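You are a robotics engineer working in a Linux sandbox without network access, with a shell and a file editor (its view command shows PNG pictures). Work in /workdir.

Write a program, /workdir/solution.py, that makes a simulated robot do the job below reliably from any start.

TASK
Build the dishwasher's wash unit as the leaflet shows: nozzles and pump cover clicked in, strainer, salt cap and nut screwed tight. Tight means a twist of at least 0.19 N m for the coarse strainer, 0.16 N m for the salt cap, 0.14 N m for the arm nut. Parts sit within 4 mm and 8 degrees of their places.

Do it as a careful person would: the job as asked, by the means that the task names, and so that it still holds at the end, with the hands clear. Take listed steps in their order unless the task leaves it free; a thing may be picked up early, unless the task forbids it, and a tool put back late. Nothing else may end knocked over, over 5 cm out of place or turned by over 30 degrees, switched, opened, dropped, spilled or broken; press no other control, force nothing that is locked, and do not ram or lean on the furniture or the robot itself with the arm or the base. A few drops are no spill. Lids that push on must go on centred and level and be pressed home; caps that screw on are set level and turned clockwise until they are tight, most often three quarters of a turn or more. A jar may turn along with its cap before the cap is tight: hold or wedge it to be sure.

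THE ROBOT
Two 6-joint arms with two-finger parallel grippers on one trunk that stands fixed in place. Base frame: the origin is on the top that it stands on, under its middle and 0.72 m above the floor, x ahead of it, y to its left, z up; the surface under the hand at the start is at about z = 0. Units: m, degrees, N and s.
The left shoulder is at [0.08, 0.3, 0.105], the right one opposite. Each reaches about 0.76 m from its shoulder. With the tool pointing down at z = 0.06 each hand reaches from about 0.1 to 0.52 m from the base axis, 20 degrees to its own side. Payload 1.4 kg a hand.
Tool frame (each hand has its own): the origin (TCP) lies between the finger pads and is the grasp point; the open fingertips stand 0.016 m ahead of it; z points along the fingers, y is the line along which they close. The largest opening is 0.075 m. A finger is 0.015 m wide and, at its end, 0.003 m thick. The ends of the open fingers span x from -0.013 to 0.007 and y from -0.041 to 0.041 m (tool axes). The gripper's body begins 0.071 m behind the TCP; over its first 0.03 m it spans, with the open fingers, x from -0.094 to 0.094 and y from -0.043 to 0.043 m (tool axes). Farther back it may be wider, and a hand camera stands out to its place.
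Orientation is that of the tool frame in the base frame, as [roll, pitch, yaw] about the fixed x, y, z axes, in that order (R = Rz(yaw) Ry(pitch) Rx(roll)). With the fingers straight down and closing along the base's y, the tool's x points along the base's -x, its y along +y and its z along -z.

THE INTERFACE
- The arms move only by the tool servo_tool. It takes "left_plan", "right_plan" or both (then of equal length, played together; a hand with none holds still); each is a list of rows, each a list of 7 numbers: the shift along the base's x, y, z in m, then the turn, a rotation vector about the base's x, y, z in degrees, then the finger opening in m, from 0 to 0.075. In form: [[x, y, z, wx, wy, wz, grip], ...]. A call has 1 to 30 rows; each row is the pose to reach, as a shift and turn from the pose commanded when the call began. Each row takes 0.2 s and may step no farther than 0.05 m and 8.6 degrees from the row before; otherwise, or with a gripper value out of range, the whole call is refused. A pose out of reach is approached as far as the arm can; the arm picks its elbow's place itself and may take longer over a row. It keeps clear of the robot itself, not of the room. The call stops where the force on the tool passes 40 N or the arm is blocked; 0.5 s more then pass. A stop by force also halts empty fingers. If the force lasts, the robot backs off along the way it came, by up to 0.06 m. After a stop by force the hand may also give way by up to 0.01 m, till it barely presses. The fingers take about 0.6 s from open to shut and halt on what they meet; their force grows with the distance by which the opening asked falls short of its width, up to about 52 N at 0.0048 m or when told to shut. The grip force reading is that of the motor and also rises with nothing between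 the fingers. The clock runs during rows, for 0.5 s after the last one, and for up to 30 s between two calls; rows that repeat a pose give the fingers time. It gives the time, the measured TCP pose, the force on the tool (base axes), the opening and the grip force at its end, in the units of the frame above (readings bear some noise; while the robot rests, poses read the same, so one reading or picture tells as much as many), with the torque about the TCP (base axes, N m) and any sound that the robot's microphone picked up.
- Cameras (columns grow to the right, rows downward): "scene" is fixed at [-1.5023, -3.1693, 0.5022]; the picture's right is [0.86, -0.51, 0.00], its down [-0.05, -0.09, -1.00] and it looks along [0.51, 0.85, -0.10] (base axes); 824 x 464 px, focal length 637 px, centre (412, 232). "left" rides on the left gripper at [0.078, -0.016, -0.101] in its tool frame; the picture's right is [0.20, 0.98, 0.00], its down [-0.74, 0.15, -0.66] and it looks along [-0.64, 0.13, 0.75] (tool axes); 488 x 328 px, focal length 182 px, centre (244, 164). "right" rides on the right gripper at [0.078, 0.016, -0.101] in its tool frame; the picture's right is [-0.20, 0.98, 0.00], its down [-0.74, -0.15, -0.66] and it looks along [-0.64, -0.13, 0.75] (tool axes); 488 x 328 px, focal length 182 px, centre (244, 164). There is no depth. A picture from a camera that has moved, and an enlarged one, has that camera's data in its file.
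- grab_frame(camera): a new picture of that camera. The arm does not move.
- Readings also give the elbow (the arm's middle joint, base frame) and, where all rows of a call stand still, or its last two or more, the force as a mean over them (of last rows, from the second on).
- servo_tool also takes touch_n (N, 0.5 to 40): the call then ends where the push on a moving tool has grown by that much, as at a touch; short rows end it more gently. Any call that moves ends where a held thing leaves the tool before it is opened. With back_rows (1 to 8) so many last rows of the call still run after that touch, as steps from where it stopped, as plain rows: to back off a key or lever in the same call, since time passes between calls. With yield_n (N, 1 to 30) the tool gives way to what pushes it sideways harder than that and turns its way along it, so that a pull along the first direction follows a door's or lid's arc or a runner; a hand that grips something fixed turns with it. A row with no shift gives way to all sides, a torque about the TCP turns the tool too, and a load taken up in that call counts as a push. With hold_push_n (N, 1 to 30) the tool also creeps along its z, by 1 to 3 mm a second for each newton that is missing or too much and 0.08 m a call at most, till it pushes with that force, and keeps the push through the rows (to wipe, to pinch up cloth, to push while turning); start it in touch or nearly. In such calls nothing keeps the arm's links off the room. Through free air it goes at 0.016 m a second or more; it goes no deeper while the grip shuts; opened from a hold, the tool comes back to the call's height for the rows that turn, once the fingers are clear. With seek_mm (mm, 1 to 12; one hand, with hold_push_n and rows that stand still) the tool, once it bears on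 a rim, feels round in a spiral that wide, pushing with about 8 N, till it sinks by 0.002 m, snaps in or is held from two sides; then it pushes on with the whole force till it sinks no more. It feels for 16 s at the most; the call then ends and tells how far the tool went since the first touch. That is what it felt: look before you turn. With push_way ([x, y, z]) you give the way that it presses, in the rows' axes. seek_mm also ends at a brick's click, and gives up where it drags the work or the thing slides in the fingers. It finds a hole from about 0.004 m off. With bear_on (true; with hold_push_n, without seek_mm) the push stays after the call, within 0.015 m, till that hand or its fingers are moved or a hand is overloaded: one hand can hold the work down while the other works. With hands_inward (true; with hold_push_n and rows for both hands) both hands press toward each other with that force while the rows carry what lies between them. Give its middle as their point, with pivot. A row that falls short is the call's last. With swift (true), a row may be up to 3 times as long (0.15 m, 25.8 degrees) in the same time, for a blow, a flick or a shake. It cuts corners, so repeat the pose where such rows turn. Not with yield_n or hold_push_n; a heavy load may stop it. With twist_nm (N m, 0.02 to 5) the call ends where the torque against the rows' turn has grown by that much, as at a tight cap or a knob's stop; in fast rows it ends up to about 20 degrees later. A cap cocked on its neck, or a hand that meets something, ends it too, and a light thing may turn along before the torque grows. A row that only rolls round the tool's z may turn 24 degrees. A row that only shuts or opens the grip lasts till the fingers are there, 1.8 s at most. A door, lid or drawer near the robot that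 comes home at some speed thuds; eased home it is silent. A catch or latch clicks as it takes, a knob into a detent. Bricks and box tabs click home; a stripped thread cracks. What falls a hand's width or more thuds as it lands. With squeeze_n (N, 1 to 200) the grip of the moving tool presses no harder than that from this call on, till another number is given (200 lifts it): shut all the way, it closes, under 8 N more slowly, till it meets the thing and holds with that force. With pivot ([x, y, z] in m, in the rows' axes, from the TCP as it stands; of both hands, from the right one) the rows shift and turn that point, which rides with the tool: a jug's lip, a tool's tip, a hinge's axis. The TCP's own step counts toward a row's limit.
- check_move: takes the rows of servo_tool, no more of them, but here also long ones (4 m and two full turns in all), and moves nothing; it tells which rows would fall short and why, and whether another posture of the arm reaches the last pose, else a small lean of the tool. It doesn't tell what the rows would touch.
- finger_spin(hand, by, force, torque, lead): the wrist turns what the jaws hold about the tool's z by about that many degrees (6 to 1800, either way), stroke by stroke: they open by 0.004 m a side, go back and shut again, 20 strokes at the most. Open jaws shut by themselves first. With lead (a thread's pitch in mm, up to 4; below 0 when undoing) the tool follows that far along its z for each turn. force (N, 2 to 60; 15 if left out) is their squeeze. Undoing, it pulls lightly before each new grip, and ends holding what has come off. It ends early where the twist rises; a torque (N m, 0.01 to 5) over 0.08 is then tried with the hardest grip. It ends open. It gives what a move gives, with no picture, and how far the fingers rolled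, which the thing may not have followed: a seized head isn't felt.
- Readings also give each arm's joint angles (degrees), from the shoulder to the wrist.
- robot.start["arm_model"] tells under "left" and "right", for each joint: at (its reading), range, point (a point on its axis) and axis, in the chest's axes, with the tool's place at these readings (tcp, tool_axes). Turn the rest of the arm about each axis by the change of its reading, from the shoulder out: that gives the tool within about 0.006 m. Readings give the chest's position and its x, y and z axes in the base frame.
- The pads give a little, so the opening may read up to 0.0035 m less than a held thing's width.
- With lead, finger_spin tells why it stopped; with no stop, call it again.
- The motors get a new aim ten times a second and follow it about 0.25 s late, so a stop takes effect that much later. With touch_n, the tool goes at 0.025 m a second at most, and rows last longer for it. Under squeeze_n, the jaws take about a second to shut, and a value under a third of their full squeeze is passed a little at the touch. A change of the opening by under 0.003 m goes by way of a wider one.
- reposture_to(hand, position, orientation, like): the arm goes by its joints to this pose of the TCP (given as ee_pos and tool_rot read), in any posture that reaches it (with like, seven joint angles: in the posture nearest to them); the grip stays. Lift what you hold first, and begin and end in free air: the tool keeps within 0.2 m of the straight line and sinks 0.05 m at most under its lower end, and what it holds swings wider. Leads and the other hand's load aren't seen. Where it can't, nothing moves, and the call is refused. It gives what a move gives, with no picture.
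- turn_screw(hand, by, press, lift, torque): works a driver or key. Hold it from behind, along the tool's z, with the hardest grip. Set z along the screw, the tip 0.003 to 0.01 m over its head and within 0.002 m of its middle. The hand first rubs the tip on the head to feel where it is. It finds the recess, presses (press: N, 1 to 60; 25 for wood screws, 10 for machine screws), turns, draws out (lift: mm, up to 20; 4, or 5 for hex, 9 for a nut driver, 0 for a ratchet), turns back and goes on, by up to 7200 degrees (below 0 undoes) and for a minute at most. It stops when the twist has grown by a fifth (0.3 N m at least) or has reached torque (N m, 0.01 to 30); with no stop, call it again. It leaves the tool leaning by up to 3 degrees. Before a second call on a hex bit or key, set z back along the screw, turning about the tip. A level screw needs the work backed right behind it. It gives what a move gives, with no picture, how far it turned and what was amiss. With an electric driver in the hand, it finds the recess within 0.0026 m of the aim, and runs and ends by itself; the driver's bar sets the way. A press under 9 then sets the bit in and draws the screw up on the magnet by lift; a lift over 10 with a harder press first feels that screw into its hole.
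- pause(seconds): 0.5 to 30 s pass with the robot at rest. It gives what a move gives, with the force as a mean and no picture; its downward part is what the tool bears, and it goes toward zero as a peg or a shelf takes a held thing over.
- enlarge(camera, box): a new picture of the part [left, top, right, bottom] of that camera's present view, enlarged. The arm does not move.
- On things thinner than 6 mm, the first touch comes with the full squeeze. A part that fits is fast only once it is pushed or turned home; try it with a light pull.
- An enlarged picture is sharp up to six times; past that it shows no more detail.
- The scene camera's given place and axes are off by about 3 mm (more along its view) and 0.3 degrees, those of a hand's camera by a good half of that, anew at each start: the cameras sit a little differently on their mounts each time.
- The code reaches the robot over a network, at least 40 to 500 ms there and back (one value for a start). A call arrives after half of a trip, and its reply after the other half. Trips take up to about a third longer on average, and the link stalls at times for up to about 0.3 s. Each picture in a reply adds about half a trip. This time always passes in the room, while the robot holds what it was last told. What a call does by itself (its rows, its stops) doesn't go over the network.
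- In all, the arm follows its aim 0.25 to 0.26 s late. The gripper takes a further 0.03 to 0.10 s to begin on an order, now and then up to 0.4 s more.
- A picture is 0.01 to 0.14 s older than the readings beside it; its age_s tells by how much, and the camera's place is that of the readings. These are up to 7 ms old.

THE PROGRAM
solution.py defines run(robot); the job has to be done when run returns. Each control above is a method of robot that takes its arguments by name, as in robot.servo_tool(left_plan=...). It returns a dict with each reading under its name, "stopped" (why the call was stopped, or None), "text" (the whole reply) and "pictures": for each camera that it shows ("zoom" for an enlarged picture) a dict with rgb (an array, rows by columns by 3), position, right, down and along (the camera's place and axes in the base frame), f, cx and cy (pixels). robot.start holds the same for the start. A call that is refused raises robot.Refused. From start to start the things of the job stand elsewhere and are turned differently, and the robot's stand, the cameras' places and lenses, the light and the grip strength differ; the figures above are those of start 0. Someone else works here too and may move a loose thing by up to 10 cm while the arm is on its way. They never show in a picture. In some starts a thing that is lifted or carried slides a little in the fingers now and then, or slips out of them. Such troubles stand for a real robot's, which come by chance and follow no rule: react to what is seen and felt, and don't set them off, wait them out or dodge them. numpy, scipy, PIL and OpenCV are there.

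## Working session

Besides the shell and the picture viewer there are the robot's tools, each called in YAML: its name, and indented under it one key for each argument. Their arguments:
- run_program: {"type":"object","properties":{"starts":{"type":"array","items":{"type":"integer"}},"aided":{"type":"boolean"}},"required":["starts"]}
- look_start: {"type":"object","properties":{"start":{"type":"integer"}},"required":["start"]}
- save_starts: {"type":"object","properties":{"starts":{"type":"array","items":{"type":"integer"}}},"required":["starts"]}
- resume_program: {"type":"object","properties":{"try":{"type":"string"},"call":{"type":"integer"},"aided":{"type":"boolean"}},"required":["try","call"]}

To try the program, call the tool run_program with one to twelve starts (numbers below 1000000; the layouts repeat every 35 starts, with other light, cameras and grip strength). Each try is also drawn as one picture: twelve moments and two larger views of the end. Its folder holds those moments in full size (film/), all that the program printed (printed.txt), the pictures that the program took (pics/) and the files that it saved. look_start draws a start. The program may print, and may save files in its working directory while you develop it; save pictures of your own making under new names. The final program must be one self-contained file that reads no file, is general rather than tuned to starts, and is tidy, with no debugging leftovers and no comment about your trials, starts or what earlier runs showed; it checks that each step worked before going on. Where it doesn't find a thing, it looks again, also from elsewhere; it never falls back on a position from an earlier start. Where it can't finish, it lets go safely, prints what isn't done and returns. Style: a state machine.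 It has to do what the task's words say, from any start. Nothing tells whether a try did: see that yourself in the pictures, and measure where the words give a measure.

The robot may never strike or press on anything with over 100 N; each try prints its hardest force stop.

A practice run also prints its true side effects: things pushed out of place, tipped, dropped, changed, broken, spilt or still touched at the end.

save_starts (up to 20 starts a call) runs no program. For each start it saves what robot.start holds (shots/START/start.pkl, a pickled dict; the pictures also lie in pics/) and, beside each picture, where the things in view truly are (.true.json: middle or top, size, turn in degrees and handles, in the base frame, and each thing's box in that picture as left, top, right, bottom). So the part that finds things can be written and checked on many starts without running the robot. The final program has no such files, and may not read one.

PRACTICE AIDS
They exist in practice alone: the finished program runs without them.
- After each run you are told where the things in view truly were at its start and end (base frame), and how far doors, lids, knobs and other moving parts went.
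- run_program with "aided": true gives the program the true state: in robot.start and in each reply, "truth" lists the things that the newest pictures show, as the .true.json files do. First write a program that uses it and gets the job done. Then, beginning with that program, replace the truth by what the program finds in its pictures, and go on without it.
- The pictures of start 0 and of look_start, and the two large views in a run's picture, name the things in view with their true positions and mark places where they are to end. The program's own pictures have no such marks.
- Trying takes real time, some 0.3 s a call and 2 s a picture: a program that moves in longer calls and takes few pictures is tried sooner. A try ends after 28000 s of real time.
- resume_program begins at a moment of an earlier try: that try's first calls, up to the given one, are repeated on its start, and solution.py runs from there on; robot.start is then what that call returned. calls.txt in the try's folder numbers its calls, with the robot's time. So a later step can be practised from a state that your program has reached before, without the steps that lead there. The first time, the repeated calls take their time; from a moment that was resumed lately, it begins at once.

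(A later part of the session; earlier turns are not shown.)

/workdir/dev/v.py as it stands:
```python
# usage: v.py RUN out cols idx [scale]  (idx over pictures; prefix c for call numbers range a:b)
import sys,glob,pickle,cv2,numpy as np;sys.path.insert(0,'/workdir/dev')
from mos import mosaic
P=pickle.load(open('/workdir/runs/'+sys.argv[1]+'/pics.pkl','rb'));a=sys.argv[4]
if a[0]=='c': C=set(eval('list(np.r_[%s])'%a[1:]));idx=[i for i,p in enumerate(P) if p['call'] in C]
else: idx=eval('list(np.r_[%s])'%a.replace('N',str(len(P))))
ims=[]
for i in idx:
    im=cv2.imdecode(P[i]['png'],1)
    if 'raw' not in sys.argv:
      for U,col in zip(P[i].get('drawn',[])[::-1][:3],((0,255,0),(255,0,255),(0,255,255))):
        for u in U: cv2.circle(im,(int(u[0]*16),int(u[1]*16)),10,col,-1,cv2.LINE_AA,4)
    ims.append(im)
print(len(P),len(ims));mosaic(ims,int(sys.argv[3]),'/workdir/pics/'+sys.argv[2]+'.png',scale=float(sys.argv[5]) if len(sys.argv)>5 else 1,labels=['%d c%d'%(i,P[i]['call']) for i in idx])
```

View /workdir/runs/046_start82/film.png

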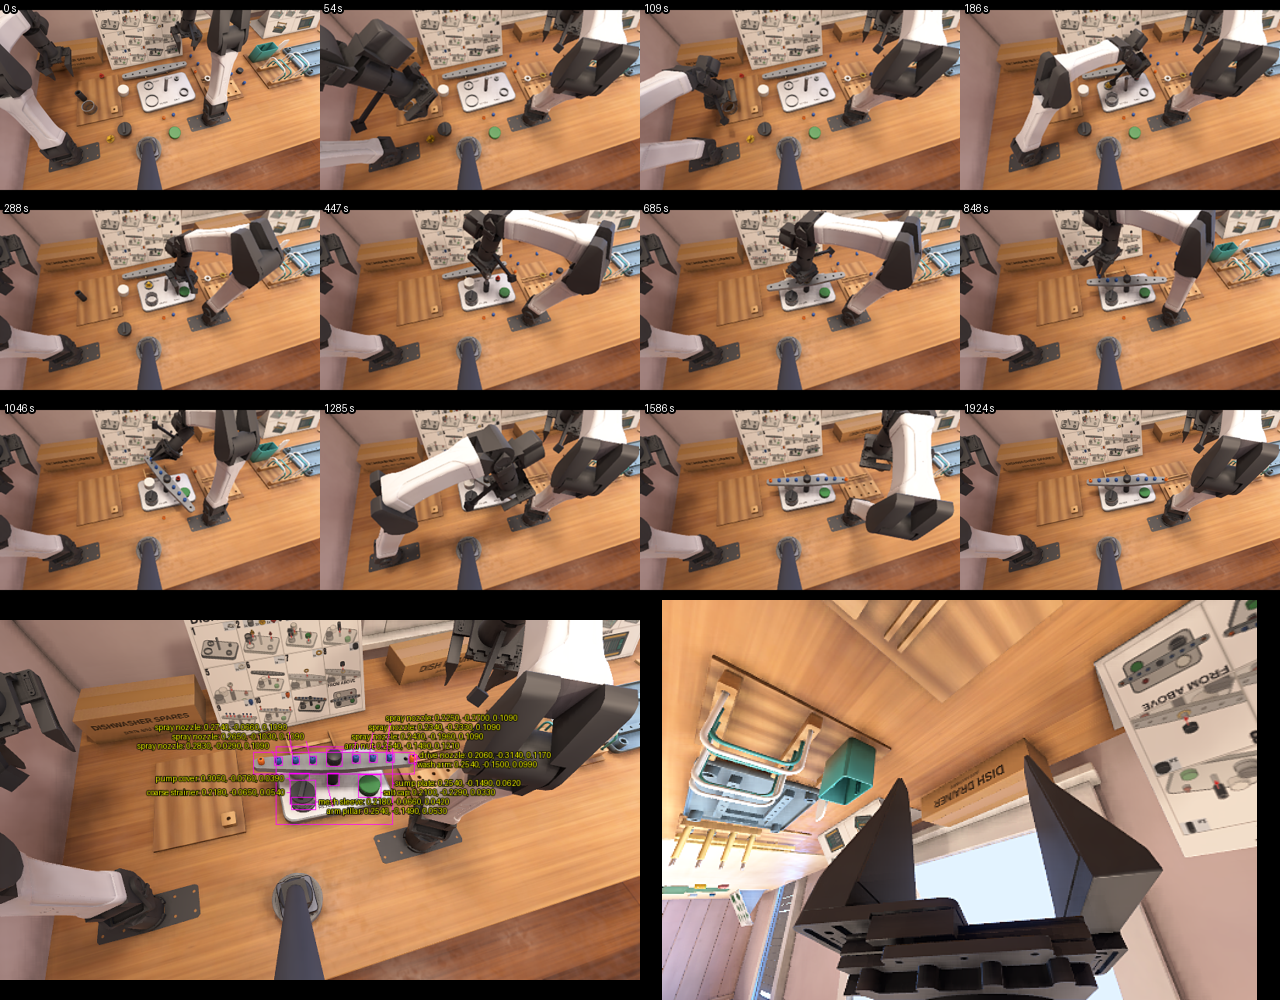

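```bash
cd /workdir && python dev/v.py 046_start82 a 3 c953,954,955,1033,1034,1035,1060,1061,1062 0.9 && cat src/c_shapes.py | sed -n 1,150p
```

```text
462 9
# ---------------------------------------------------------------- shapes and their edges

class Lathe:
    """A turned shape; its profile runs anticlockwise round the material in the (radius, z) plane."""

    def __init__(self, profile, at=(0, 0), count=40, smooth=()):
        self.profile, self.at = np.array(profile, float), np.array([*at, 0.])
        a = np.arange(count) * 2 * np.pi / count
        self.ring = np.c_[np.cos(a), np.sin(a), 0 * a]
        rings = [r * self.ring + z * UP for i, (r, z) in enumerate(self.profile) if r > 0 and i not in smooth]
        self.points, self.tangents = np.vstack(rings), np.tile(np.cross(UP, self.ring), (len(rings), 1))
        self.faces = [(*p, *q) for p, q in zip(self.profile, self.profile[1:])]

    def edges(self, eye):
        e = eye - self.at
        points, tangents = [self.points], [self.tangents]
        for r0, z0, r1, z1 in self.faces:
            if z1 - z0 < 2.5:
                continue
            slope = (r1 - r0) / (z1 - z0)
            half = np.arccos(np.clip((r0 + slope * (e[2] - z0)) / max(norm(e[:2]), 1e-6), -1, 1))
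            n = int(np.clip((z1 - z0) / 2, 3, 25))
            t = (np.arange(n)[:, None] + .5) / n
            for b in np.arctan2(e[1], e[0]) + np.array([half, -half]):
                out = np.array([np.cos(b), np.sin(b), 0])
                points.append((r0 + t * (r1 - r0) + .02) * out + (z0 + t * (z1 - z0)) * UP)
                tangents.append(np.tile(unit(slope * out + UP), (n, 1)))
        return np.vstack(points) + self.at, np.vstack(tangents)

    def hides(self, points, eye):
        Q, D, far = points - self.at, unit(eye - points), norm(eye - points)
        hit = np.zeros(len(points), bool)
        with np.errstate(all='ignore'):
            for r0, z0, r1, z1 in self.faces:
                if z0 == z1:
                    t = (z0 - Q[:, 2]) / D[:, 2]
                    r = norm(Q[:, :2] + t[:, None] * D[:, :2])
                    hit |= (t > .2) & (t < far) & ((r - r0) * (r - r1) < 0)
                    continue
                slope = (r1 - r0) / (z1 - z0)
                r = r0 + slope * (Q[:, 2] - z0)
                a = D[:, 0] ** 2 + D[:, 1] ** 2 - (slope * D[:, 2]) ** 2
                b = Q[:, 0] * D[:, 0] + Q[:, 1] * D[:, 1] - r * slope * D[:, 2]
                root = np.sqrt(b * b - a * (Q[:, 0] ** 2 + Q[:, 1] ** 2 - r * r))
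                for t in (-b - root) / a, (-b + root) / a:
                    z = Q[:, 2] + t * D[:, 2]
                    hit |= (t > .2) & (t < far) & ((z - z0) * (z - z1) < 0)
        return hit

    def solids(self):
        """Convex pieces, as points, that together fill its outline."""
        return [np.vstack([r0 * self.ring + z0 * UP, r1 * self.ring + z1 * UP]) + self.at
                for r0, z0, r1, z1 in self.faces if z1 > z0]


class Slab:
    """A convex outline, anticlockwise, between two heights; holes may be seen into as deep as `skin`."""

    def __init__(self, corners, low, high, levels=None, step=6., skin=0.):
        corners = np.array(corners, float)
        sides = np.roll(corners, -1, 0) - corners
        out = unit(np.c_[sides[:, 1], -sides[:, 0]])
        self.normals = np.vstack([np.c_[out, 0 * out[:, 0]], UP, -UP])
        self.offsets = np.r_[(out * corners).sum(1), high, -low]
        counts = np.maximum(1, norm(sides) // step).astype(int)
        rim = np.vstack([c + np.outer((np.arange(n) + .5) / n, s) for c, s, n in zip(corners, sides, counts)])
        levels = levels or (low, high)
        self.points = np.vstack([np.c_[rim, np.full(len(rim), z)] for z in levels])
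        self.tangents = np.tile(np.c_[np.repeat(unit(sides), counts, 0), np.zeros(len(rim))], (len(levels), 1))
        self.corners = np.array([(*c, z) for c in corners for z in (low, high)])
        self.solid_below = high - skin

    def edges(self, eye):
        return self.points, self.tangents

    def hides(self, points, eye):
        rate, room = (eye - points) @ self.normals.T, self.offsets - .01 - points @ self.normals.T
        with np.errstate(all='ignore'):
            t = room / rate
        crossed = np.where(rate < 0, t, 0).max(1).clip(0) < np.where(rate >= 0, t, 1).min(1).clip(None, 1)
        return crossed & ((points[:, 2] < self.solid_below) | (points[:, 2] > self.offsets[-2]))

    def solids(self):
        return [self.corners]


def box(a, b, x=0, y=0):
    return [(x + a, y + b), (x - a, y + b), (x - a, y - b), (x + a, y - b)]


def rounded(a, b, r):
    return [np.array(c) + r * np.array([np.cos(t), np.sin(t)])
            for k, c in enumerate(box(a - r, b - r)) for t in np.pi / 2 * (k + np.linspace(0, 1, 5))]


def tube(outer, inner, height, chamfer):
    return [Lathe([(inner, 0), (outer, 0), (outer, height), (inner + chamfer, height), (inner, height - chamfer),
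                   (inner, 0)], smooth=(5,))]


def bore(x, y, radius, top, depth, count):
    return Lathe([(radius + 1, top), (radius, top - 1), (radius, top - depth)], (x, y), count, smooth=(0, 2))


def nozzle(dot):
    return [Lathe([(0, 0), (3.4, 0), (3.9, .8), (3.9, 7.4), (7.5, 7.4), (7.53, 18.55), (5.05, 21.8), (dot, 21.85),
                   (0, 21.85)], count=30, smooth=(2,))]


def blocks(T, rows):
    """Obstacles that stand on the table, each from (x, y, half length, half width, rounding, low, high)."""
    rows = np.array(rows, float)
    xy = place(T, rows[:, :3] * [1, 1, 0])[:, :2]
    return np.c_[xy, np.full(len(rows), bearing(T[:, 0])), rows[:, 2:5], rows[:, 5:] + T[2, 3]]


def prisms(rows):
    """Obstacles as convex pieces."""
    return [place(pose([x, y, 0], rot(2, yaw)), [(*c, z) for c in rounded(a + r, b + r, r) for z in (low, high)])
            for x, y, yaw, a, b, r, low, high in rows]


# ---------------------------------------------------------------- the kit

DECK = 22.4
FILTER, PUMP, VALVE, SALT, SPINDLE = (-82, -40), (-75, 48), (75, 48), (82, -40), (0, 0)
PLATE = [Slab(rounded(134.7, 87.7, 25), 0, 20, levels=[20]),
         Slab(rounded(130.8, 84.2, 22.7), 20, DECK, levels=[DECK]),
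         Lathe([(31.6, DECK), (31.6, 33), (29.6, 33), (28.4, 31.8), (28.4, DECK)], FILTER, 56, smooth=(2,)),
         Lathe([(23.8, DECK), (23.8, 32.6), (20.5, 32.6), (20.5, DECK)], PUMP, 44),
         Lathe([(2.45, DECK), (2.45, 36), (0, 37)], PUMP, 8, smooth=(1,)),
         Lathe([(12, DECK), (12, 35.1), (5.5, 35.1), (4.3, 33.9), (4.3, DECK)], VALVE, 24, smooth=(2,)),
         Lathe([(22, DECK), (22, 35.6), (17, 35.6), (17, DECK)], SALT, 40),
         Lathe([(7.9, DECK), (7.9, 121.3), (6.2, 123), (0, 123)], count=16)]
PLATE_BLOCKS = [(0, 0, 110, 63, 25, 0, DECK), (*FILTER, 0, 0, 31.6, 0, 33), (*PUMP, 0, 0, 23.8, 0, 35),
                (*VALVE, 0, 0, 12, 0, 35), (*SALT, 0, 0, 22, 0, 35.6), (*SPINDLE, 0, 0, 8, 0, 123)]
ARM_REST_BLOCKS = [(0, 0, 63, 30, 0, 0, 12)]
LEAFLET_BLOCKS = [(96, 0, 88 - .36 * z, 212, 0, 0, z + 45) for z in range(0, 250, 45)]  # from the middle of its foot
NOZZLE_BOARD_BLOCKS = [(0, 0, 95, 125, 0, 0, 8), (0, 20, 75, 12, 0, 0, 16), (0, -65, 80, 42, 0, 0, 20)]
SUMP_BOARD_BLOCKS = [(0, 0, 105, 125, 0, 0, 8), (72, -88, 16, 16, 0, 0, 24)]
ARM_OUTLINE = [(180, 8), (172, 14.3), (30, 24), (-30, 24), (-172, 14.3), (-180, 8)]
ARM_OUTLINE += [(-x, -y) for x, y in ARM_OUTLINE]
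SPRAY_HOLES, DRIVE_HOLES = (48, -48, 86, -86, 124, -124), (162, -162)


@dataclass(eq=False)
class Kind:
    name: str
    colour: str
    height: float
```

View /workdir/pics/a.png

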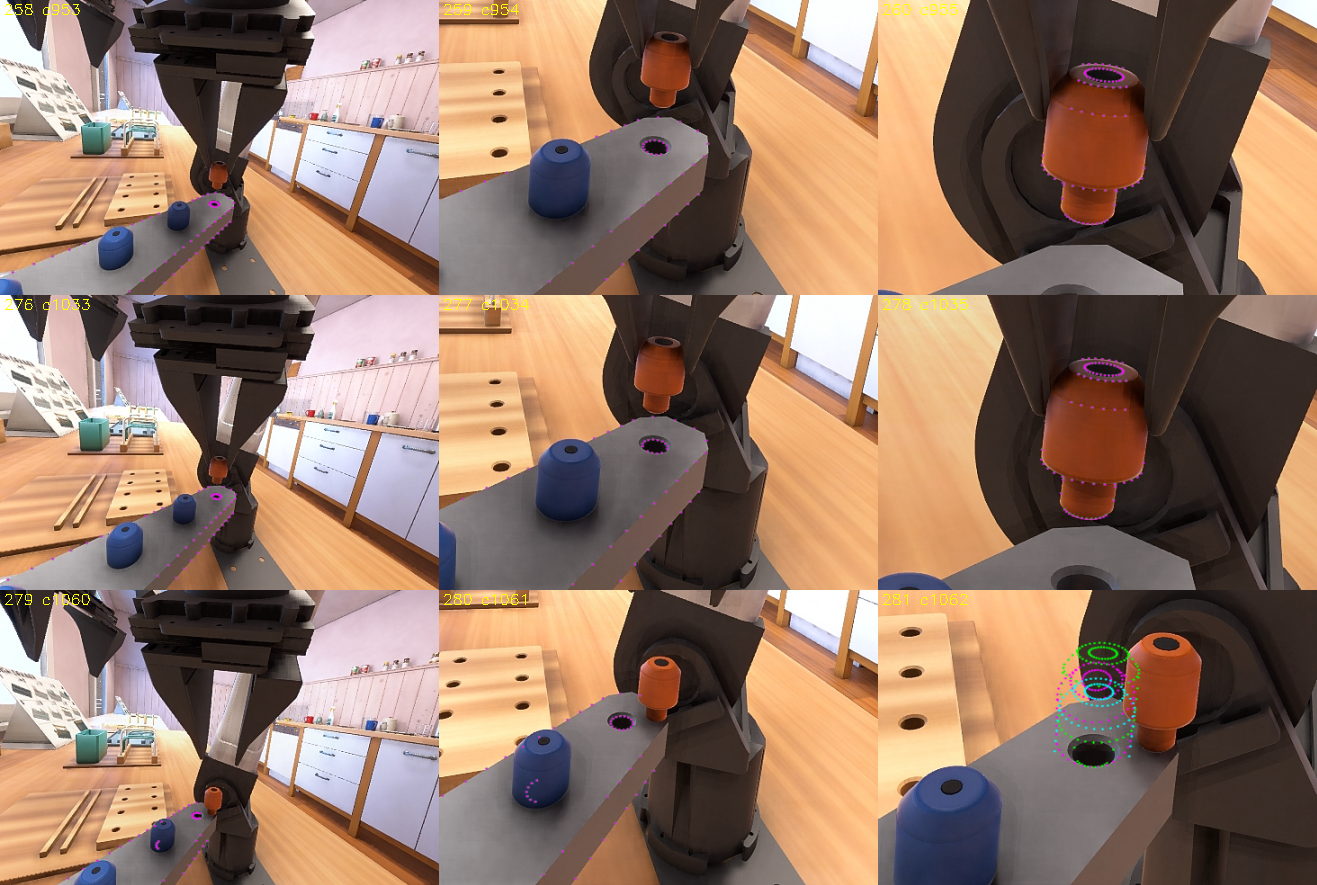

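```bash
cd /workdir && W=200 dev/lg 046_start86 700 800 | head -90; cat dev/lg
```

```text
700|1042 shut 13.60 36.00
701|1042 held 0.68 0.66 [ 1.1 -0.3 -0.8  0.  -0.9  0. ]
701|1042 grip off 0.68 1.40 0.25
703|1044 held 0.72 0.73 [ 0.  -0.   0.1 -0.2 -0.1  0.1]
704|1044 carry cost 8.5 heading 75.00 7.50
708|1051 seat 0.89 [-0.   1.  -0.4] yaw -3.1
709|1051 held 0.73 0.71 [ 0.1 -0.1  0.3 -0.1 -0.3 -0.1]
713|1057 near [-0.5  0.8] 108.97 F -0.30
714|1059 lower 100.30 [ 0.9 -0.9] 104.48 F 1.70 
715|1064 lower 100.30 [ 2.9 -0.1] 104.12 F 1.70 wiggled
716|1065 BACK OFF spray nozzle 1 116.61 -0.90
718|1065 seat 0.82 [ 0.6  0.9 -0.4] yaw -9.7
719|1065 held 0.74 0.74 [ 0.  -0.   0.2 -0.1 -0.2  0. ]
722|1068 seat 0.86 [ 0.8  0.9 -0.3] yaw -9.6
723|1068 held 0.73 0.73 [-0.   0.  -0.  -0.1  0.   0. ]
726|1073 near [-0.1 -0.2] 107.82 F -0.20
727|1074 lower 100.30 [0.8 0.8] 104.23 F 0.80 
728|1079 lower 100.30 [3.3 1.1] 102.28 F 2.70 wiggled
729|1081 press [2.6 1.4] 101.72 F 3.40
730|1082 press [2.4 1.1] 100.20 F 4.90
731|1084 press [2.  1.5] 98.48 F 6.40
732|1085 press [2.5 1.9] 96.88 F 8.40
733|1087  # servo_tool  heard: snap
733|1087 press [2.1 1.4] 92.64 F 9.60
734|1088 eased [0.9 0.1] 99.54 F -1.00 tips 18.0 probe 1
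738|1091 seat 0.88 [-0.4  0.6 -0.5] yaw -11.1
739|1091 check spray nozzle 0.73 [ 0.2 -0.4 -0.7] tilt 1.0 
739|1091 plan spray nozzle right cost 21.9 lean -112 hole 124 rest [118.2  -9.2   7.5] at [ 185.8 -275.8    7.6]
743|1109 recheck 0.57 [-4.2 -0.8 -0.9] tilt 94 
745|1112   strain right [-1.5 -2.6 -7.6] 0.26 F [2.2 0.2 8.3]
746|1113   strain right [ -3.6  -4.  -12.5] 0.97 F [ 1.9  0.  12. ]
746|1113 close [2.  1.3 4.6] F 12.00
746|1113 TROUBLE GRIP the fingers met something on their way down
747|1115 plan spray nozzle right cost 31.3 lean -112 hole 124 rest [118.2  -9.2   7.5] at [ 181.6 -276.6    6.7]
750|1125 recheck 0.58 [-0.3  0.4 -0.2] tilt 91 
753|1130   strain right [ -2.7  -1.6 -12.8] 0.32 F [ 4.6  0.9 10.6]
753|1130 close [1.4 0.4 5.5] F 10.60
753|1130 TROUBLE GRIP the fingers met something on their way down
754|1132 plan spray nozzle right cost 40.3 lean -112 hole 124 rest [118.2  -9.2   7.5] at [ 181.3 -276.2    6.5]
757|1142 recheck 0.58 [ 0.4 -0.  -0.5] tilt 93 
759|1146   strain right [-2.2 -2.1 -8.9] 0.15 F [2.  1.1 7.4]
759|1146 close [0.6 1.1 6.1] F 7.40
759|1146 TROUBLE GRIP the fingers met something on their way down
760|1147 plan spray nozzle right cost 48.4 lean -112 hole 124 rest [118.2  -9.2   7.5] at [ 181.7 -276.2    6. ]
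763|1156 recheck 0.63 [-0.3 -0.   0.4] tilt 91 
765|1160   strain right [-1.3 -1.1 -8.7] 0.32 F [ 1.6 -0.2  6.3]
766|1161   strain right [ -1.4  -0.8 -14. ] 0.44 F [ 2.3 -0.1 12.7]
766|1161 close [-0.  -0.2  5.3] F 12.70
766|1161 TROUBLE GRIP the fingers met something on their way down
767|1163 plan spray nozzle left cost 54.5 lean -98 hole 124 rest [113.8 -30.8   7.5] at [ 181.4 -276.3    6.4]
771|1179 recheck 0.68 [ 2.2  0.6 -0.6] tilt 91 
774|1183   strain left [ -2.4   0.7 -11.7] 1.58 F [-1.3  4.9  2.1]
774|1183 close [ 0.7 -1.   6.1] F 2.10
774|1183 TROUBLE GRIP the fingers met something on their way down
775|1185 plan spray nozzle right cost 56.2 lean -105 hole 124 rest [118.2  -9.2   7.5] at [ 183.6 -275.6    5.8]
779|1200 recheck 0.67 [-2.1 -0.7  1. ] tilt 90 
782|1204   strain right [ -1.3  -3.2 -12.2] 0.65 F [2.4 1.5 9.8]
782|1204 close [1.3 0.6 4.6] F 9.80
782|1204 TROUBLE GRIP the fingers met something on their way down
783|1206 plan spray nozzle left cost 63.8 lean -98 hole 124 rest [113.8 -30.8   7.5] at [ 181.5 -276.3    6.9]
787|1222 recheck 0.65 [ 3.6  1.3 -1.1] tilt 90 
790|1226   strain left [ -0.3   0.9 -11.4] 1.38 F [ 3.1 -1.6  3.8]
790|1226 close [ 0.3 -0.5  6.7] F 3.80
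790|1226 TROUBLE GRIP the fingers met something on their way down
791|1228 plan spray nozzle right cost 63.0 lean -82 hole 124 rest [118.2  -9.2   7.5] at [ 185.1 -275.     5.8]
795|1244 recheck 0.64 [-1.5 -2.7  1.2] tilt 91 
797|1248   strain right [-0.7 -5.3 -9. ] 0.79 F [-0.1  4.   8.9]
797|1248 close [0.5 3.9 7.5] F 8.90
797|1248 TROUBLE GRIP the fingers met something on their way down
798|1249 plan spray nozzle right cost 69.0 lean -112 hole 124 rest [118.2  -9.2   7.5] at [ 183.6 -277.7    6.9]
#!/bin/bash
# lg RUN from to [exclude-regex]
awk -F'|' -v a=$2 -v b=$3 '$1+0>=a && $1+0<=b' /workdir/runs/$1/log.txt | grep -v -E "${4:-inspect|settle|==|^[0-9|]* sight }" | cut -c1-${W:-170}
```

```bash
cd /workdir && sed -n 150,259p src/c_shapes.py; sed -n '/^def appraise/,/^def find_/p' src/g_find.py
```

```text
    height: float
    radius: float
    shapes: list
    width: float        # between the pads
    grip_at: tuple      # height of the grasp on the axis; if three: from above, aslant and from its foot's side
    depth: float        # of the grasp from the fingertips
    seat: tuple         # on the plate; None for the wash arm's holes
    mouth: float        # height of its foot when it meets its seat
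    home: float         # height of its foot when it is home
    drop: float = 0.    # how far over home it is let go
    clicks: bool = False
    torque: float = 0.  # least twist that counts as tight, N m
    pitch: float = 0.
    turns: float = 0.   # from the start of its thread till it is tight
    two_ended: bool = False
    lies: float = 90.   # its tilt when it has fallen over

    @property
    def middle(self):
        return UP * self.height / 2

    @property
    def size(self):
        return max(self.height, 2 * self.radius)

    @property
    def fastens(self):
        return self.clicks or self.torque > 0

    @property
    def gape(self):
        """How far the fingers open for it."""
        return min(self.width + 16, 1.75 * self.width, 75)

    def rise(self, axis):
        """The height of its middle over its lowest point when its axis points this way."""
        outline = np.vstack([shape.profile for shape in self.shapes if isinstance(shape, Lathe)] + [(0, self.height)])
        return ((outline - [0, self.height / 2]) @ [norm(axis[:2]), -axis[2]]).max()


SLEEVE = Kind('mesh sleeve', 'mesh', 39.9, 27.6,
              [Lathe([(24.2, 0), (27.5, 0), (27.5, 5.8), (27.6, 33.5), (27.6, 39.9), (25.2, 39.9), (24.2, 38.9),
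                      (24.2, 0)], count=60, smooth=(7,))], 55, 30, 10, FILTER, 33, DECK, two_ended=True)
IMPELLER = Kind('pump impeller', 'yellow', 27, 17,
                [Lathe([(0, 0), (17, 0), (17, 3), (0, 3)]),
                 Lathe([(6.5, 11), (6.5, 26), (5.5, 27), (0, 27)], smooth=(0,))], 13, 22, 7, PUMP, 37, DECK, lies=114)
CHECK_VALVE = Kind('check valve', 'red', 29, 12,
                   [Lathe([(0, 0), (3, 0), (4, 1), (4, 11), (12, 11), (12, 14), (11, 15), (6, 15), (6, 28), (5, 29),
                           (0, 29)], smooth=(2, 6, 9))], 12, 25, 6, VALVE, 35.1, 24.1, lies=54)
SALT_CAP = Kind('salt cap', 'green', 21, 26,
                [Lathe([(0, 17), (22.5, 17), (22.5, 0), (25.85, 0), (26, 19), (24, 21), (0, 21)], count=60,
                       smooth=(1,))], 52, (13, 13, 8), 8, SALT, 35.6, DECK, torque=.16, pitch=3, turns=2)
STRAINER = Kind('coarse strainer', 'black', 58.6, 29,
                [Lathe([(0, 0), (22.3, 0), (23.6, 1.5), (23.6, 39), (29, 39), (29, 43), (0, 43)], count=60,
                       smooth=(2,))], 58, 41, 6, FILTER, 62.2, 24.2, torque=.19, pitch=4, turns=.9)
COVER = Kind('pump cover', 'white', 34, 27,
             [Lathe([(0, 30), (24.2, 30), (24.2, 0), (27, 0), (27, 31), (24, 34), (0, 34)], count=60, smooth=(1,))],
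             54, (22, 22, 12), 10, PUMP, 32.6, DECK, clicks=True)
PILLAR = Kind('arm pillar', 'jet', 62.3, 13.9, tube(13.9, 8.4, 62.3, 1),
              27.5, 48, 10, SPINDLE, 123, DECK, two_ended=True)
RING = Kind('bearing ring', 'white', 8, 17, tube(17, 8.5, 8, 1), 33.5, 4.5, 5, SPINDLE, 123, 84.4, two_ended=True)
WASH_ARM = Kind('wash arm', 'grey', 14, 24,
                [Slab(ARM_OUTLINE, 0, 14, skin=1.5), bore(0, 0, 8.3, 14, 14, 32)]
                + [bore(x, 0, 4.1, 14, 14, 16) for x in SPRAY_HOLES + DRIVE_HOLES], 48, 7, 7, SPINDLE, 123, 92.3)
WASHER = Kind('thrust washer', 'yellow', 3.4, 16, tube(16, 8.5, 3.4, .8),
              31.5, 1.7, 4, SPINDLE, 123, 106.3, drop=5, two_ended=True)
NUT = Kind('arm nut', 'black', 22, 17,
           [Lathe([(0, 14), (8.3, 14), (8.3, 0), (16.85, 0), (17, 14.3), (15.9, 18.3), (7.6, 22), (0, 22)],
                  smooth=(1, 6))],
           34, (11, 11, 7), 7, SPINDLE, 123, 110.6, torque=.14, pitch=2, turns=6.1)
SPRAY, DRIVE = (Kind(name, colour, 22, 7.5, nozzle(dot), 15, (19.8, 17.3, 12), 5, None, 106.3, 98.9, clicks=True)
                for name, colour, dot in (('spray nozzle', 'blue', 1.6), ('drive nozzle', 'orange', 2.8)))
HOLES = {SPRAY: SPRAY_HOLES, DRIVE: DRIVE_HOLES}
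LEAFLET = [SLEEVE, IMPELLER, CHECK_VALVE, SALT_CAP, STRAINER, COVER, PILLAR, RING, WASH_ARM, WASHER, NUT,
           *[SPRAY] * 6, *[DRIVE] * 2]
SMALL_KINDS = [kind for kind in dict.fromkeys(LEAFLET) if kind is not WASH_ARM]


@dataclass(eq=False)
class Part:
    kind: Kind
    pose: np.ndarray
    trust: float = 1.
    eye: np.ndarray = None  # from where it was seen

    @property
    def middle(self):
        return place(self.pose, self.kind.middle)

    def at_height(self, z):
        """Where its middle would be at this height, on the line along which it was seen."""
        sight = self.middle - self.eye
        return self.eye + sight * (z - self.eye[2]) / sight[2]

    def pieces(self):
        return pieces(self.kind.shapes, self.pose)

    def overlaps(self, other):
        return norm(self.middle - other.middle) < .8 * (self.kind.radius + other.kind.radius)

    def blocks(self):
        kind, T = self.kind, self.pose
        if kind is WASH_ARM:
            return blocks(T, [(0, 0, 60, 24, 0, 0, 14), (0, 0, 165, 3, 15, 0, 14)])
        axis = T[:3, 2]
        length = max(0, norm(axis[:2]) * kind.height / 2 - (1 - abs(axis[2])) * kind.radius / 2)
        row = 0, 0, length, 0, kind.radius, -kind.rise(axis), kind.rise(-axis)
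        return blocks(pose(self.middle, rot(2, bearing(axis))), [row])


def appraise(picture, kind, guess, sigmas, depth=0, mask=None, coarse=True):
    """Fits a part near a guess, `depth` more freely along the line of sight; trust goes by edges and colour."""
    eye = picture.pose[:3, 3]
    sight = place(inv(guess), eye) - kind.middle
    slide = np.r_[depth * unit(sight), 0, 0, 0]
    T, found = fit([picture], kind.shapes, guess, spread(sigmas, kind.middle) + np.outer(slide, slide), coarse)
    mask = filled(picture, kind, norm(sight)) if mask is None else mask
    if kind.two_ended and T[2, 2] < 0:
        T = T @ about(kind.middle, rot(0, 180))
    return Part(kind, T, found * np.sqrt(likeness(picture, kind, T, mask)) * usual(kind, T), eye)
```

```bash
cd /workdir && python dev/v.py 046_start86 a 3 c743,750,771,779,787,795 0.9 && W=160 dev/lg 046_start86 0 200 'zzz' | grep -E "board|spray" | head -20;  W=160 dev/lg 046_start86 798 1100 | grep -v strain | head -70; grep -n "spray nozzle" runs/046_start86/printed.txt | head
```

```text
235 6
55|87 inspect spray nozzle [ 446.8 -403.5   15. ] spray nozzle 0.74 [ 448.7 -402.5    8.2] 1.60
56|87 inspect spray nozzle [ 295.5 -496.8   15. ] spray nozzle 0.67 [ 297.8 -503.7    2.8] 1.30
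57|87 inspect spray nozzle [ 517.  -388.2   15. ] spray nozzle 0.73 [ 524.7 -390.8    3. ] 1.58
61|94 inspect spray nozzle [ 287.6 -213.5   15. ] spray nozzle 0.63 [ 289.1 -213.2    4.2] 1.47
62|94 inspect spray nozzle [ 183.1 -275.5   15. ] spray nozzle 0.66 [ 186.7 -276.3    3.7] 90.90
68|101 inspect spray nozzle [ 435.1 -209.    15. ] spray nozzle 0.70 [ 439.2 -210.5    7.3] 0.78
75|112 board 0.65 [375.9 283.1   1.7] -90.36
75|112 board 0.67 [ 371.3 -339.9   -2.7] -90.31
798|1249 plan spray nozzle right cost 69.0 lean -112 hole 124 rest [118.2  -9.2   7.5] at [ 183.6 -277.7    6.9]
801|1259 recheck 0.57 [-1.8  0.6 -1.1] tilt 93 
803|1262 close [0.2 0.8 6.5] F 7.40
803|1262 TROUBLE GRIP the fingers met something on their way down
804|1264 plan spray nozzle left cost 68.9 lean -98 hole 124 rest [364.2 308.7  15.5] at [ 181.8 -277.     5.8]
807|1275 arrived off [-0.3  0.2 -6.4] [0.7, 0.0, -0.4]
808|1275 recheck 0.71 [4.1 1.8 0.5] tilt 91 
810|1278 close [-0.4  0.5  5.2] F 2.20
810|1278 TROUBLE GRIP the fingers met something on their way down
811|1280 plan spray nozzle right cost 74.9 lean -82 hole 124 rest [118.2  -9.2   7.5] at [ 185.9 -275.2    6.4]
812|1293 arrived off [ 2.4 -1.9  6.9] [0.4, -0.5, 0.2]
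815|1297 recheck 0.61 [-2.1 -2.3  0.7] tilt 91 
817|1300 close [1.5 3.8 7.5] F 13.00
817|1300 TROUBLE GRIP the fingers met something on their way down
818|1302 plan spray nozzle left cost 72.7 lean 112 hole 124 rest [355.4 327.   15.5] at [ 183.8 -277.5    7.1]
823|1317 recheck 0.56 [-0.4  3.  -1.2] tilt 92 
827|1322 close [0.9 0.7 6.3] F 4.90
827|1322 TROUBLE GRIP the fingers met something on their way down
828|1324 plan spray nozzle left cost 76.8 lean -98 hole 124 rest [113.8 -30.8   7.5] at [ 183.4 -274.5    5.9]
831|1339 recheck 0.71 [ 2.9 -1.1 -0.1] tilt 91 
835|1344 close [ 2.8 -0.7  7.7] F 5.50
835|1344 TROUBLE GRIP the fingers met something on their way down
836|1346 plan spray nozzle right cost 77.6 lean -112 hole 124 rest [118.2  -9.2   7.5] at [ 186.2 -275.5    5.8]
840|1362 recheck 0.59 [-4.7  0.1  0.8] tilt 94 
840|1362 grasp got tighter 39.88 46.16
840|1362 plan spray nozzle right cost 75.9 lean -75 hole 124 rest [110.4 -74.5   7.5] at [ 181.5 -275.4    6.5]
843|1375 recheck 0.54 [ 3.2 -1.1  0.5] tilt 90 
845|1379 close [1.2 3.  7.6] F 12.00
845|1379 TROUBLE GRIP the fingers met something on their way down
846|1381 plan spray nozzle right cost 78.2 lean -75 hole 124 rest [110.4 -74.5   7.5] at [ 184.8 -276.4    7.1]
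849|1390 recheck 0.57 [-0.6 -1.3  0.2] tilt 90 
851|1394 close [1.2 5.9 8.5] F 12.70
851|1394 TROUBLE GRIP the fingers met something on their way down
852|1395 plan spray nozzle left cost 78.7 lean 112 hole 124 rest [355.4 327.   15.5] at [ 184.2 -277.7    7.3]
857|1410 recheck 0.52 [-0.8  3.2 -1.2] tilt 92 
860|1415 close [-0.  -0.8  5.4] F 2.80
860|1415 TROUBLE GRIP the fingers met something on their way down
861|1416 plan spray nozzle right cost 79.1 lean -120 hole 124 rest [121.6 -93.5   7.5] at [ 183.4 -274.5    6.1]
866|1434 recheck 0.64 [-1.9 -0.7  0.4] tilt 92 
869|1439 close [ 0.9 -0.2  4.1] F 9.00
870|1440 shut 13.30 35.80
871|1440 held 0.76 0.71 [ 0.7 -0.6  0.5  0.3  0.   0. ]
871|1440 grip off 0.76 -0.82 -3.25
874|1444 close [1.1 0.9 3.9] F 6.60
875|1446 shut 13.20 40.20
876|1446 held 0.73 0.75 [ 0.5 -0.6  0.6  0.1  0.2  0. ]
876|1446 grip off 0.73 -1.12 -3.19
879|1449 close [1.  0.7 3.2] F 7.40
880|1451 shut 13.90 37.80
882|1453 held 0.45 0.63 [ 2.9 -0.6  3.1 -4.1 -0.7  0. ]
885|1458 held 0.61 0.65 [ 0.   0.1 -0.1  1.7  0.3 -0. ]
890|1465 set down [0.5 4.5 4.5] F 6.70
893|1470 plan spray nozzle right cost 15.2 lean 98 hole 124 rest [113.8 -30.8   7.5] at [115.8 -77.2  14. ]
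896|1485 recheck 0.49 [-6.7 14.3 -4.2] tilt 180 
896|1485 grasp got tighter 8.12 1000.00
896|1485 plan spray nozzle right cost 44.2 lean 142 hole 124 rest [113.8 -30.8   7.5] at [109.1 -62.9   9.9]
899|1501 recheck 0.43 [-1.1 -0.8 -0. ] tilt 180 
903|1506 close [0.2 1.2 0.8] F 3.00
904|1508 shut 13.40 36.30
905|1508 held 0.52 0.58 [ 1.4 -0.3 -0.5 -2.7 -3.9 -0. ]
905|1508 grip off 0.58 -0.62 -0.78
907|1510 held 0.59 0.58 [-0.   0.   0.  -0.4  0.1  0. ]
910|1517 held 0.53 0.58 [ 0.2  0.   0.7 -1.5  2.  -0. ]
912|1521 set down [ 0.5  2.4 -0.3] F 2.10
1:Not done: spray nozzle, drive nozzle, drive nozzle (the fingers met something on their way down).
3:547|826 BACK OFF spray nozzle 1 107.64 -7.50
4:553|830 TROUBLE check failed spray nozzle 0.73 [0.2 0.4 1.6] 0.31
5:573|856 TROUBLE the spray nozzle is not where it was 0.00
6:716|1065 BACK OFF spray nozzle 1 116.61 -0.90
```

View /workdir/pics/a.png

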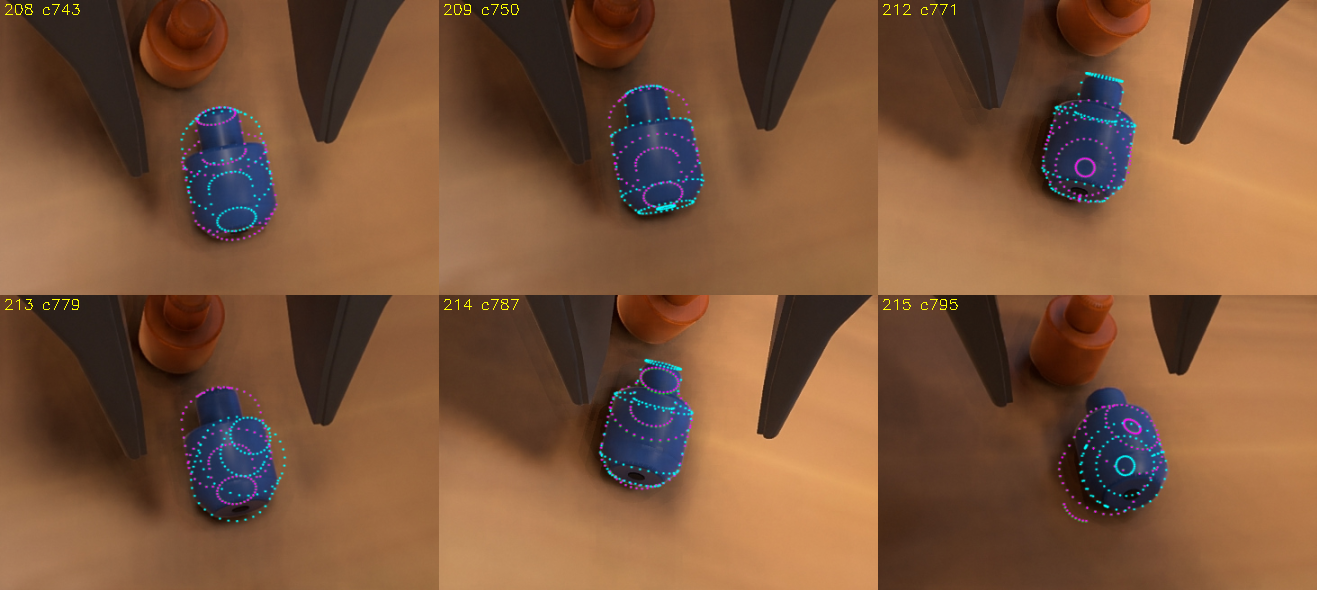

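```bash
cd /workdir && export OMP_NUM_THREADS=1 && cat dev/off.py && W=160 dev/lg 046_start86 912 1100 | grep -v strain | head -60; W=160 dev/lg 046_start86 740 776 zzz
```

```text
# offline helpers: exec(open('dev/off.py').read())
import glob,pickle,sys
for _f in sorted(glob.glob('/workdir/src/[a-z]_*.py')): exec(compile(open(_f).read(),_f,'exec'))
np.set_printoptions(precision=2,suppress=True,linewidth=220)
def log(*a): print(*[np.round(x,1) if isinstance(x,np.ndarray) else '%.2f'%x if isinstance(x,(float,np.floating)) else x for x in a])
sys.path.insert(0,'/workdir/dev')
from mos import mosaic
def revive(d):
    p=Picture.__new__(Picture);p.__dict__.update({k:v for k,v in d.items() if k not in('png','free','shape','drawn')})
    p.rgb=cv2.imdecode(d['png'],1);p.free=np.unpackbits(d['free'])[:d['shape'][0]*d['shape'][1]].reshape(d['shape']).astype(bool)
    p.smooth=cv2.GaussianBlur(p.rgb.astype(np.float32),(0,0),.6);p.directions=None;p.__dict__.setdefault("screens",[]);return p
_C={}
def pic(run,call):
    if run not in _C: _C[run]=pickle.load(open('/workdir/runs/'+run+'/pics.pkl','rb'))
    return revive([d for d in _C[run] if d['call']==call][0])
def drawn(p):
    im=p.rgb.copy()
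    for U,col in zip(p.__dict__.get('drawn',[])[::-1][:3],((0,255,0),(255,0,255),(0,255,255))):
        for u in U: cv2.circle(im,(int(u[0]*16),int(u[1]*16)),10,col,-1,cv2.LINE_AA,4)
    return im
def sheet(ps,cols=3,name='a',scale=1,labels=None): mosaic([drawn(p) if hasattr(p,'rgb') else p for p in ps],cols,f'/workdir/pics/{name}.png',scale=scale,labels=labels)
LAYS=pickle.load(open('/workdir/dev/layouts.pkl','rb'))
exec(open('/workdir/dev/laytxt.py').read())
def old(n,cal):
    L=pickle.load(open(glob.glob(f'/workdir/runs/0[01][901]_start{n}')[0]+'/log.pkl','rb'))
    ps=[Picture(list(r['pictures'].values())[0],list(r['pictures'])[0],75,cal) for k,r in L if k=='pic']
    for p in ps: p.wood=wood_shade(p)
    return ps
KN={k.name:k for k in LEAFLET}
def oldcal(n):
    cal=Calibration();cal.x,cal.P=pickle.load(open('/workdir/dev/oldcal%d.pkl'%(n%2),'rb'))[n];return cal
class Fake: start={h+k:v for h in HANDS for k,v in(('_ee_pos',[.3,0,.2]),('_tool_rot',[180,0,180]))}
_H=open('/workdir/dev/hook.py').read();_KN=KN;exec(_H[_H.index('def restore'):_H.index('_S=[]')])
def job_at(run,call,name=None):
    S=[s for s in pickle.load(open('/workdir/runs/%s/states.pkl'%run,'rb')) if s[1]['calls']>=call and name in(None,s[0])]
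    j=Job(Fake);restore(j,S[0][1]);print(S[0][0],S[0][1]['calls'])
    for H in j.bench.hands:
        T=H.ordered;j.bench.link.readings.update({H.name+'_ee_pos':T[:3,3]/1e3,H.name+'_tool_rot':Rotation.from_matrix(T[:3,:3]).as_euler('xyz',degrees=True),H.name+'_opening':(H.load.kind.width if H.load else H.jaws)/1e3})
    return j
def lean(g): return angle(g[:3,2],-UP)*np.sign(g[0,2])
912|1521 set down [ 0.5  2.4 -0.3] F 2.10
743|1109 recheck 0.57 [-4.2 -0.8 -0.9] tilt 94 
743|1109 == GRIP
745|1112   strain right [-1.5 -2.6 -7.6] 0.26 F [2.2 0.2 8.3]
746|1113   strain right [ -3.6  -4.  -12.5] 0.97 F [ 1.9  0.  12. ]
746|1113   settle [2.  1.3 4.6] strain 8.1
746|1113 close [2.  1.3 4.6] F 12.00
746|1113 TROUBLE GRIP the fingers met something on their way down
746|1113 == RECOVER
747|1115 == NEXT
747|1115 == PLAN
747|1115 plan spray nozzle right cost 31.3 lean -112 hole 124 rest [118.2  -9.2   7.5] at [ 181.6 -276.6    6.7]
747|1115 == APPROACH
750|1125 recheck 0.58 [-0.3  0.4 -0.2] tilt 91 
750|1125 == GRIP
753|1130   strain right [ -2.7  -1.6 -12.8] 0.32 F [ 4.6  0.9 10.6]
753|1130   settle [1.4 0.4 5.5] strain 7.5
753|1130 close [1.4 0.4 5.5] F 10.60
753|1130 TROUBLE GRIP the fingers met something on their way down
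753|1130 == RECOVER
754|1132 == NEXT
754|1132 == PLAN
754|1132 plan spray nozzle right cost 40.3 lean -112 hole 124 rest [118.2  -9.2   7.5] at [ 181.3 -276.2    6.5]
754|1132 == APPROACH
757|1142 recheck 0.58 [ 0.4 -0.  -0.5] tilt 93 
757|1142 == GRIP
759|1146   strain right [-2.2 -2.1 -8.9] 0.15 F [2.  1.1 7.4]
759|1146 close [0.6 1.1 6.1] F 7.40
759|1146 TROUBLE GRIP the fingers met something on their way down
759|1146 == RECOVER
760|1147 == NEXT
760|1147 == PLAN
760|1147 plan spray nozzle right cost 48.4 lean -112 hole 124 rest [118.2  -9.2   7.5] at [ 181.7 -276.2    6. ]
760|1147 == APPROACH
763|1156 recheck 0.63 [-0.3 -0.   0.4] tilt 91 
763|1156 == GRIP
765|1160   strain right [-1.3 -1.1 -8.7] 0.32 F [ 1.6 -0.2  6.3]
766|1161   strain right [ -1.4  -0.8 -14. ] 0.44 F [ 2.3 -0.1 12.7]
766|1161   settle [-0.  -0.2  5.3] strain 8.6
766|1161 close [-0.  -0.2  5.3] F 12.70
766|1161 TROUBLE GRIP the fingers met something on their way down
766|1161 == RECOVER
767|1163 == NEXT
767|1163 == PLAN
767|1163 plan spray nozzle left cost 54.5 lean -98 hole 124 rest [113.8 -30.8   7.5] at [ 181.4 -276.3    6.4]
767|1163 == APPROACH
771|1179 recheck 0.68 [ 2.2  0.6 -0.6] tilt 91 
771|1179 == GRIP
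774|1183   strain left [ -2.4   0.7 -11.7] 1.58 F [-1.3  4.9  2.1]
774|1183   settle [ 0.7 -1.   6.1] strain 5.8
774|1183 close [ 0.7 -1.   6.1] F 2.10
774|1183 TROUBLE GRIP the fingers met something on their way down
774|1183 == RECOVER
775|1185 == NEXT
775|1185 == PLAN
775|1185 plan spray nozzle right cost 56.2 lean -105 hole 124 rest [118.2  -9.2   7.5] at [ 183.6 -275.6    5.8]
775|1185 == APPROACH
```

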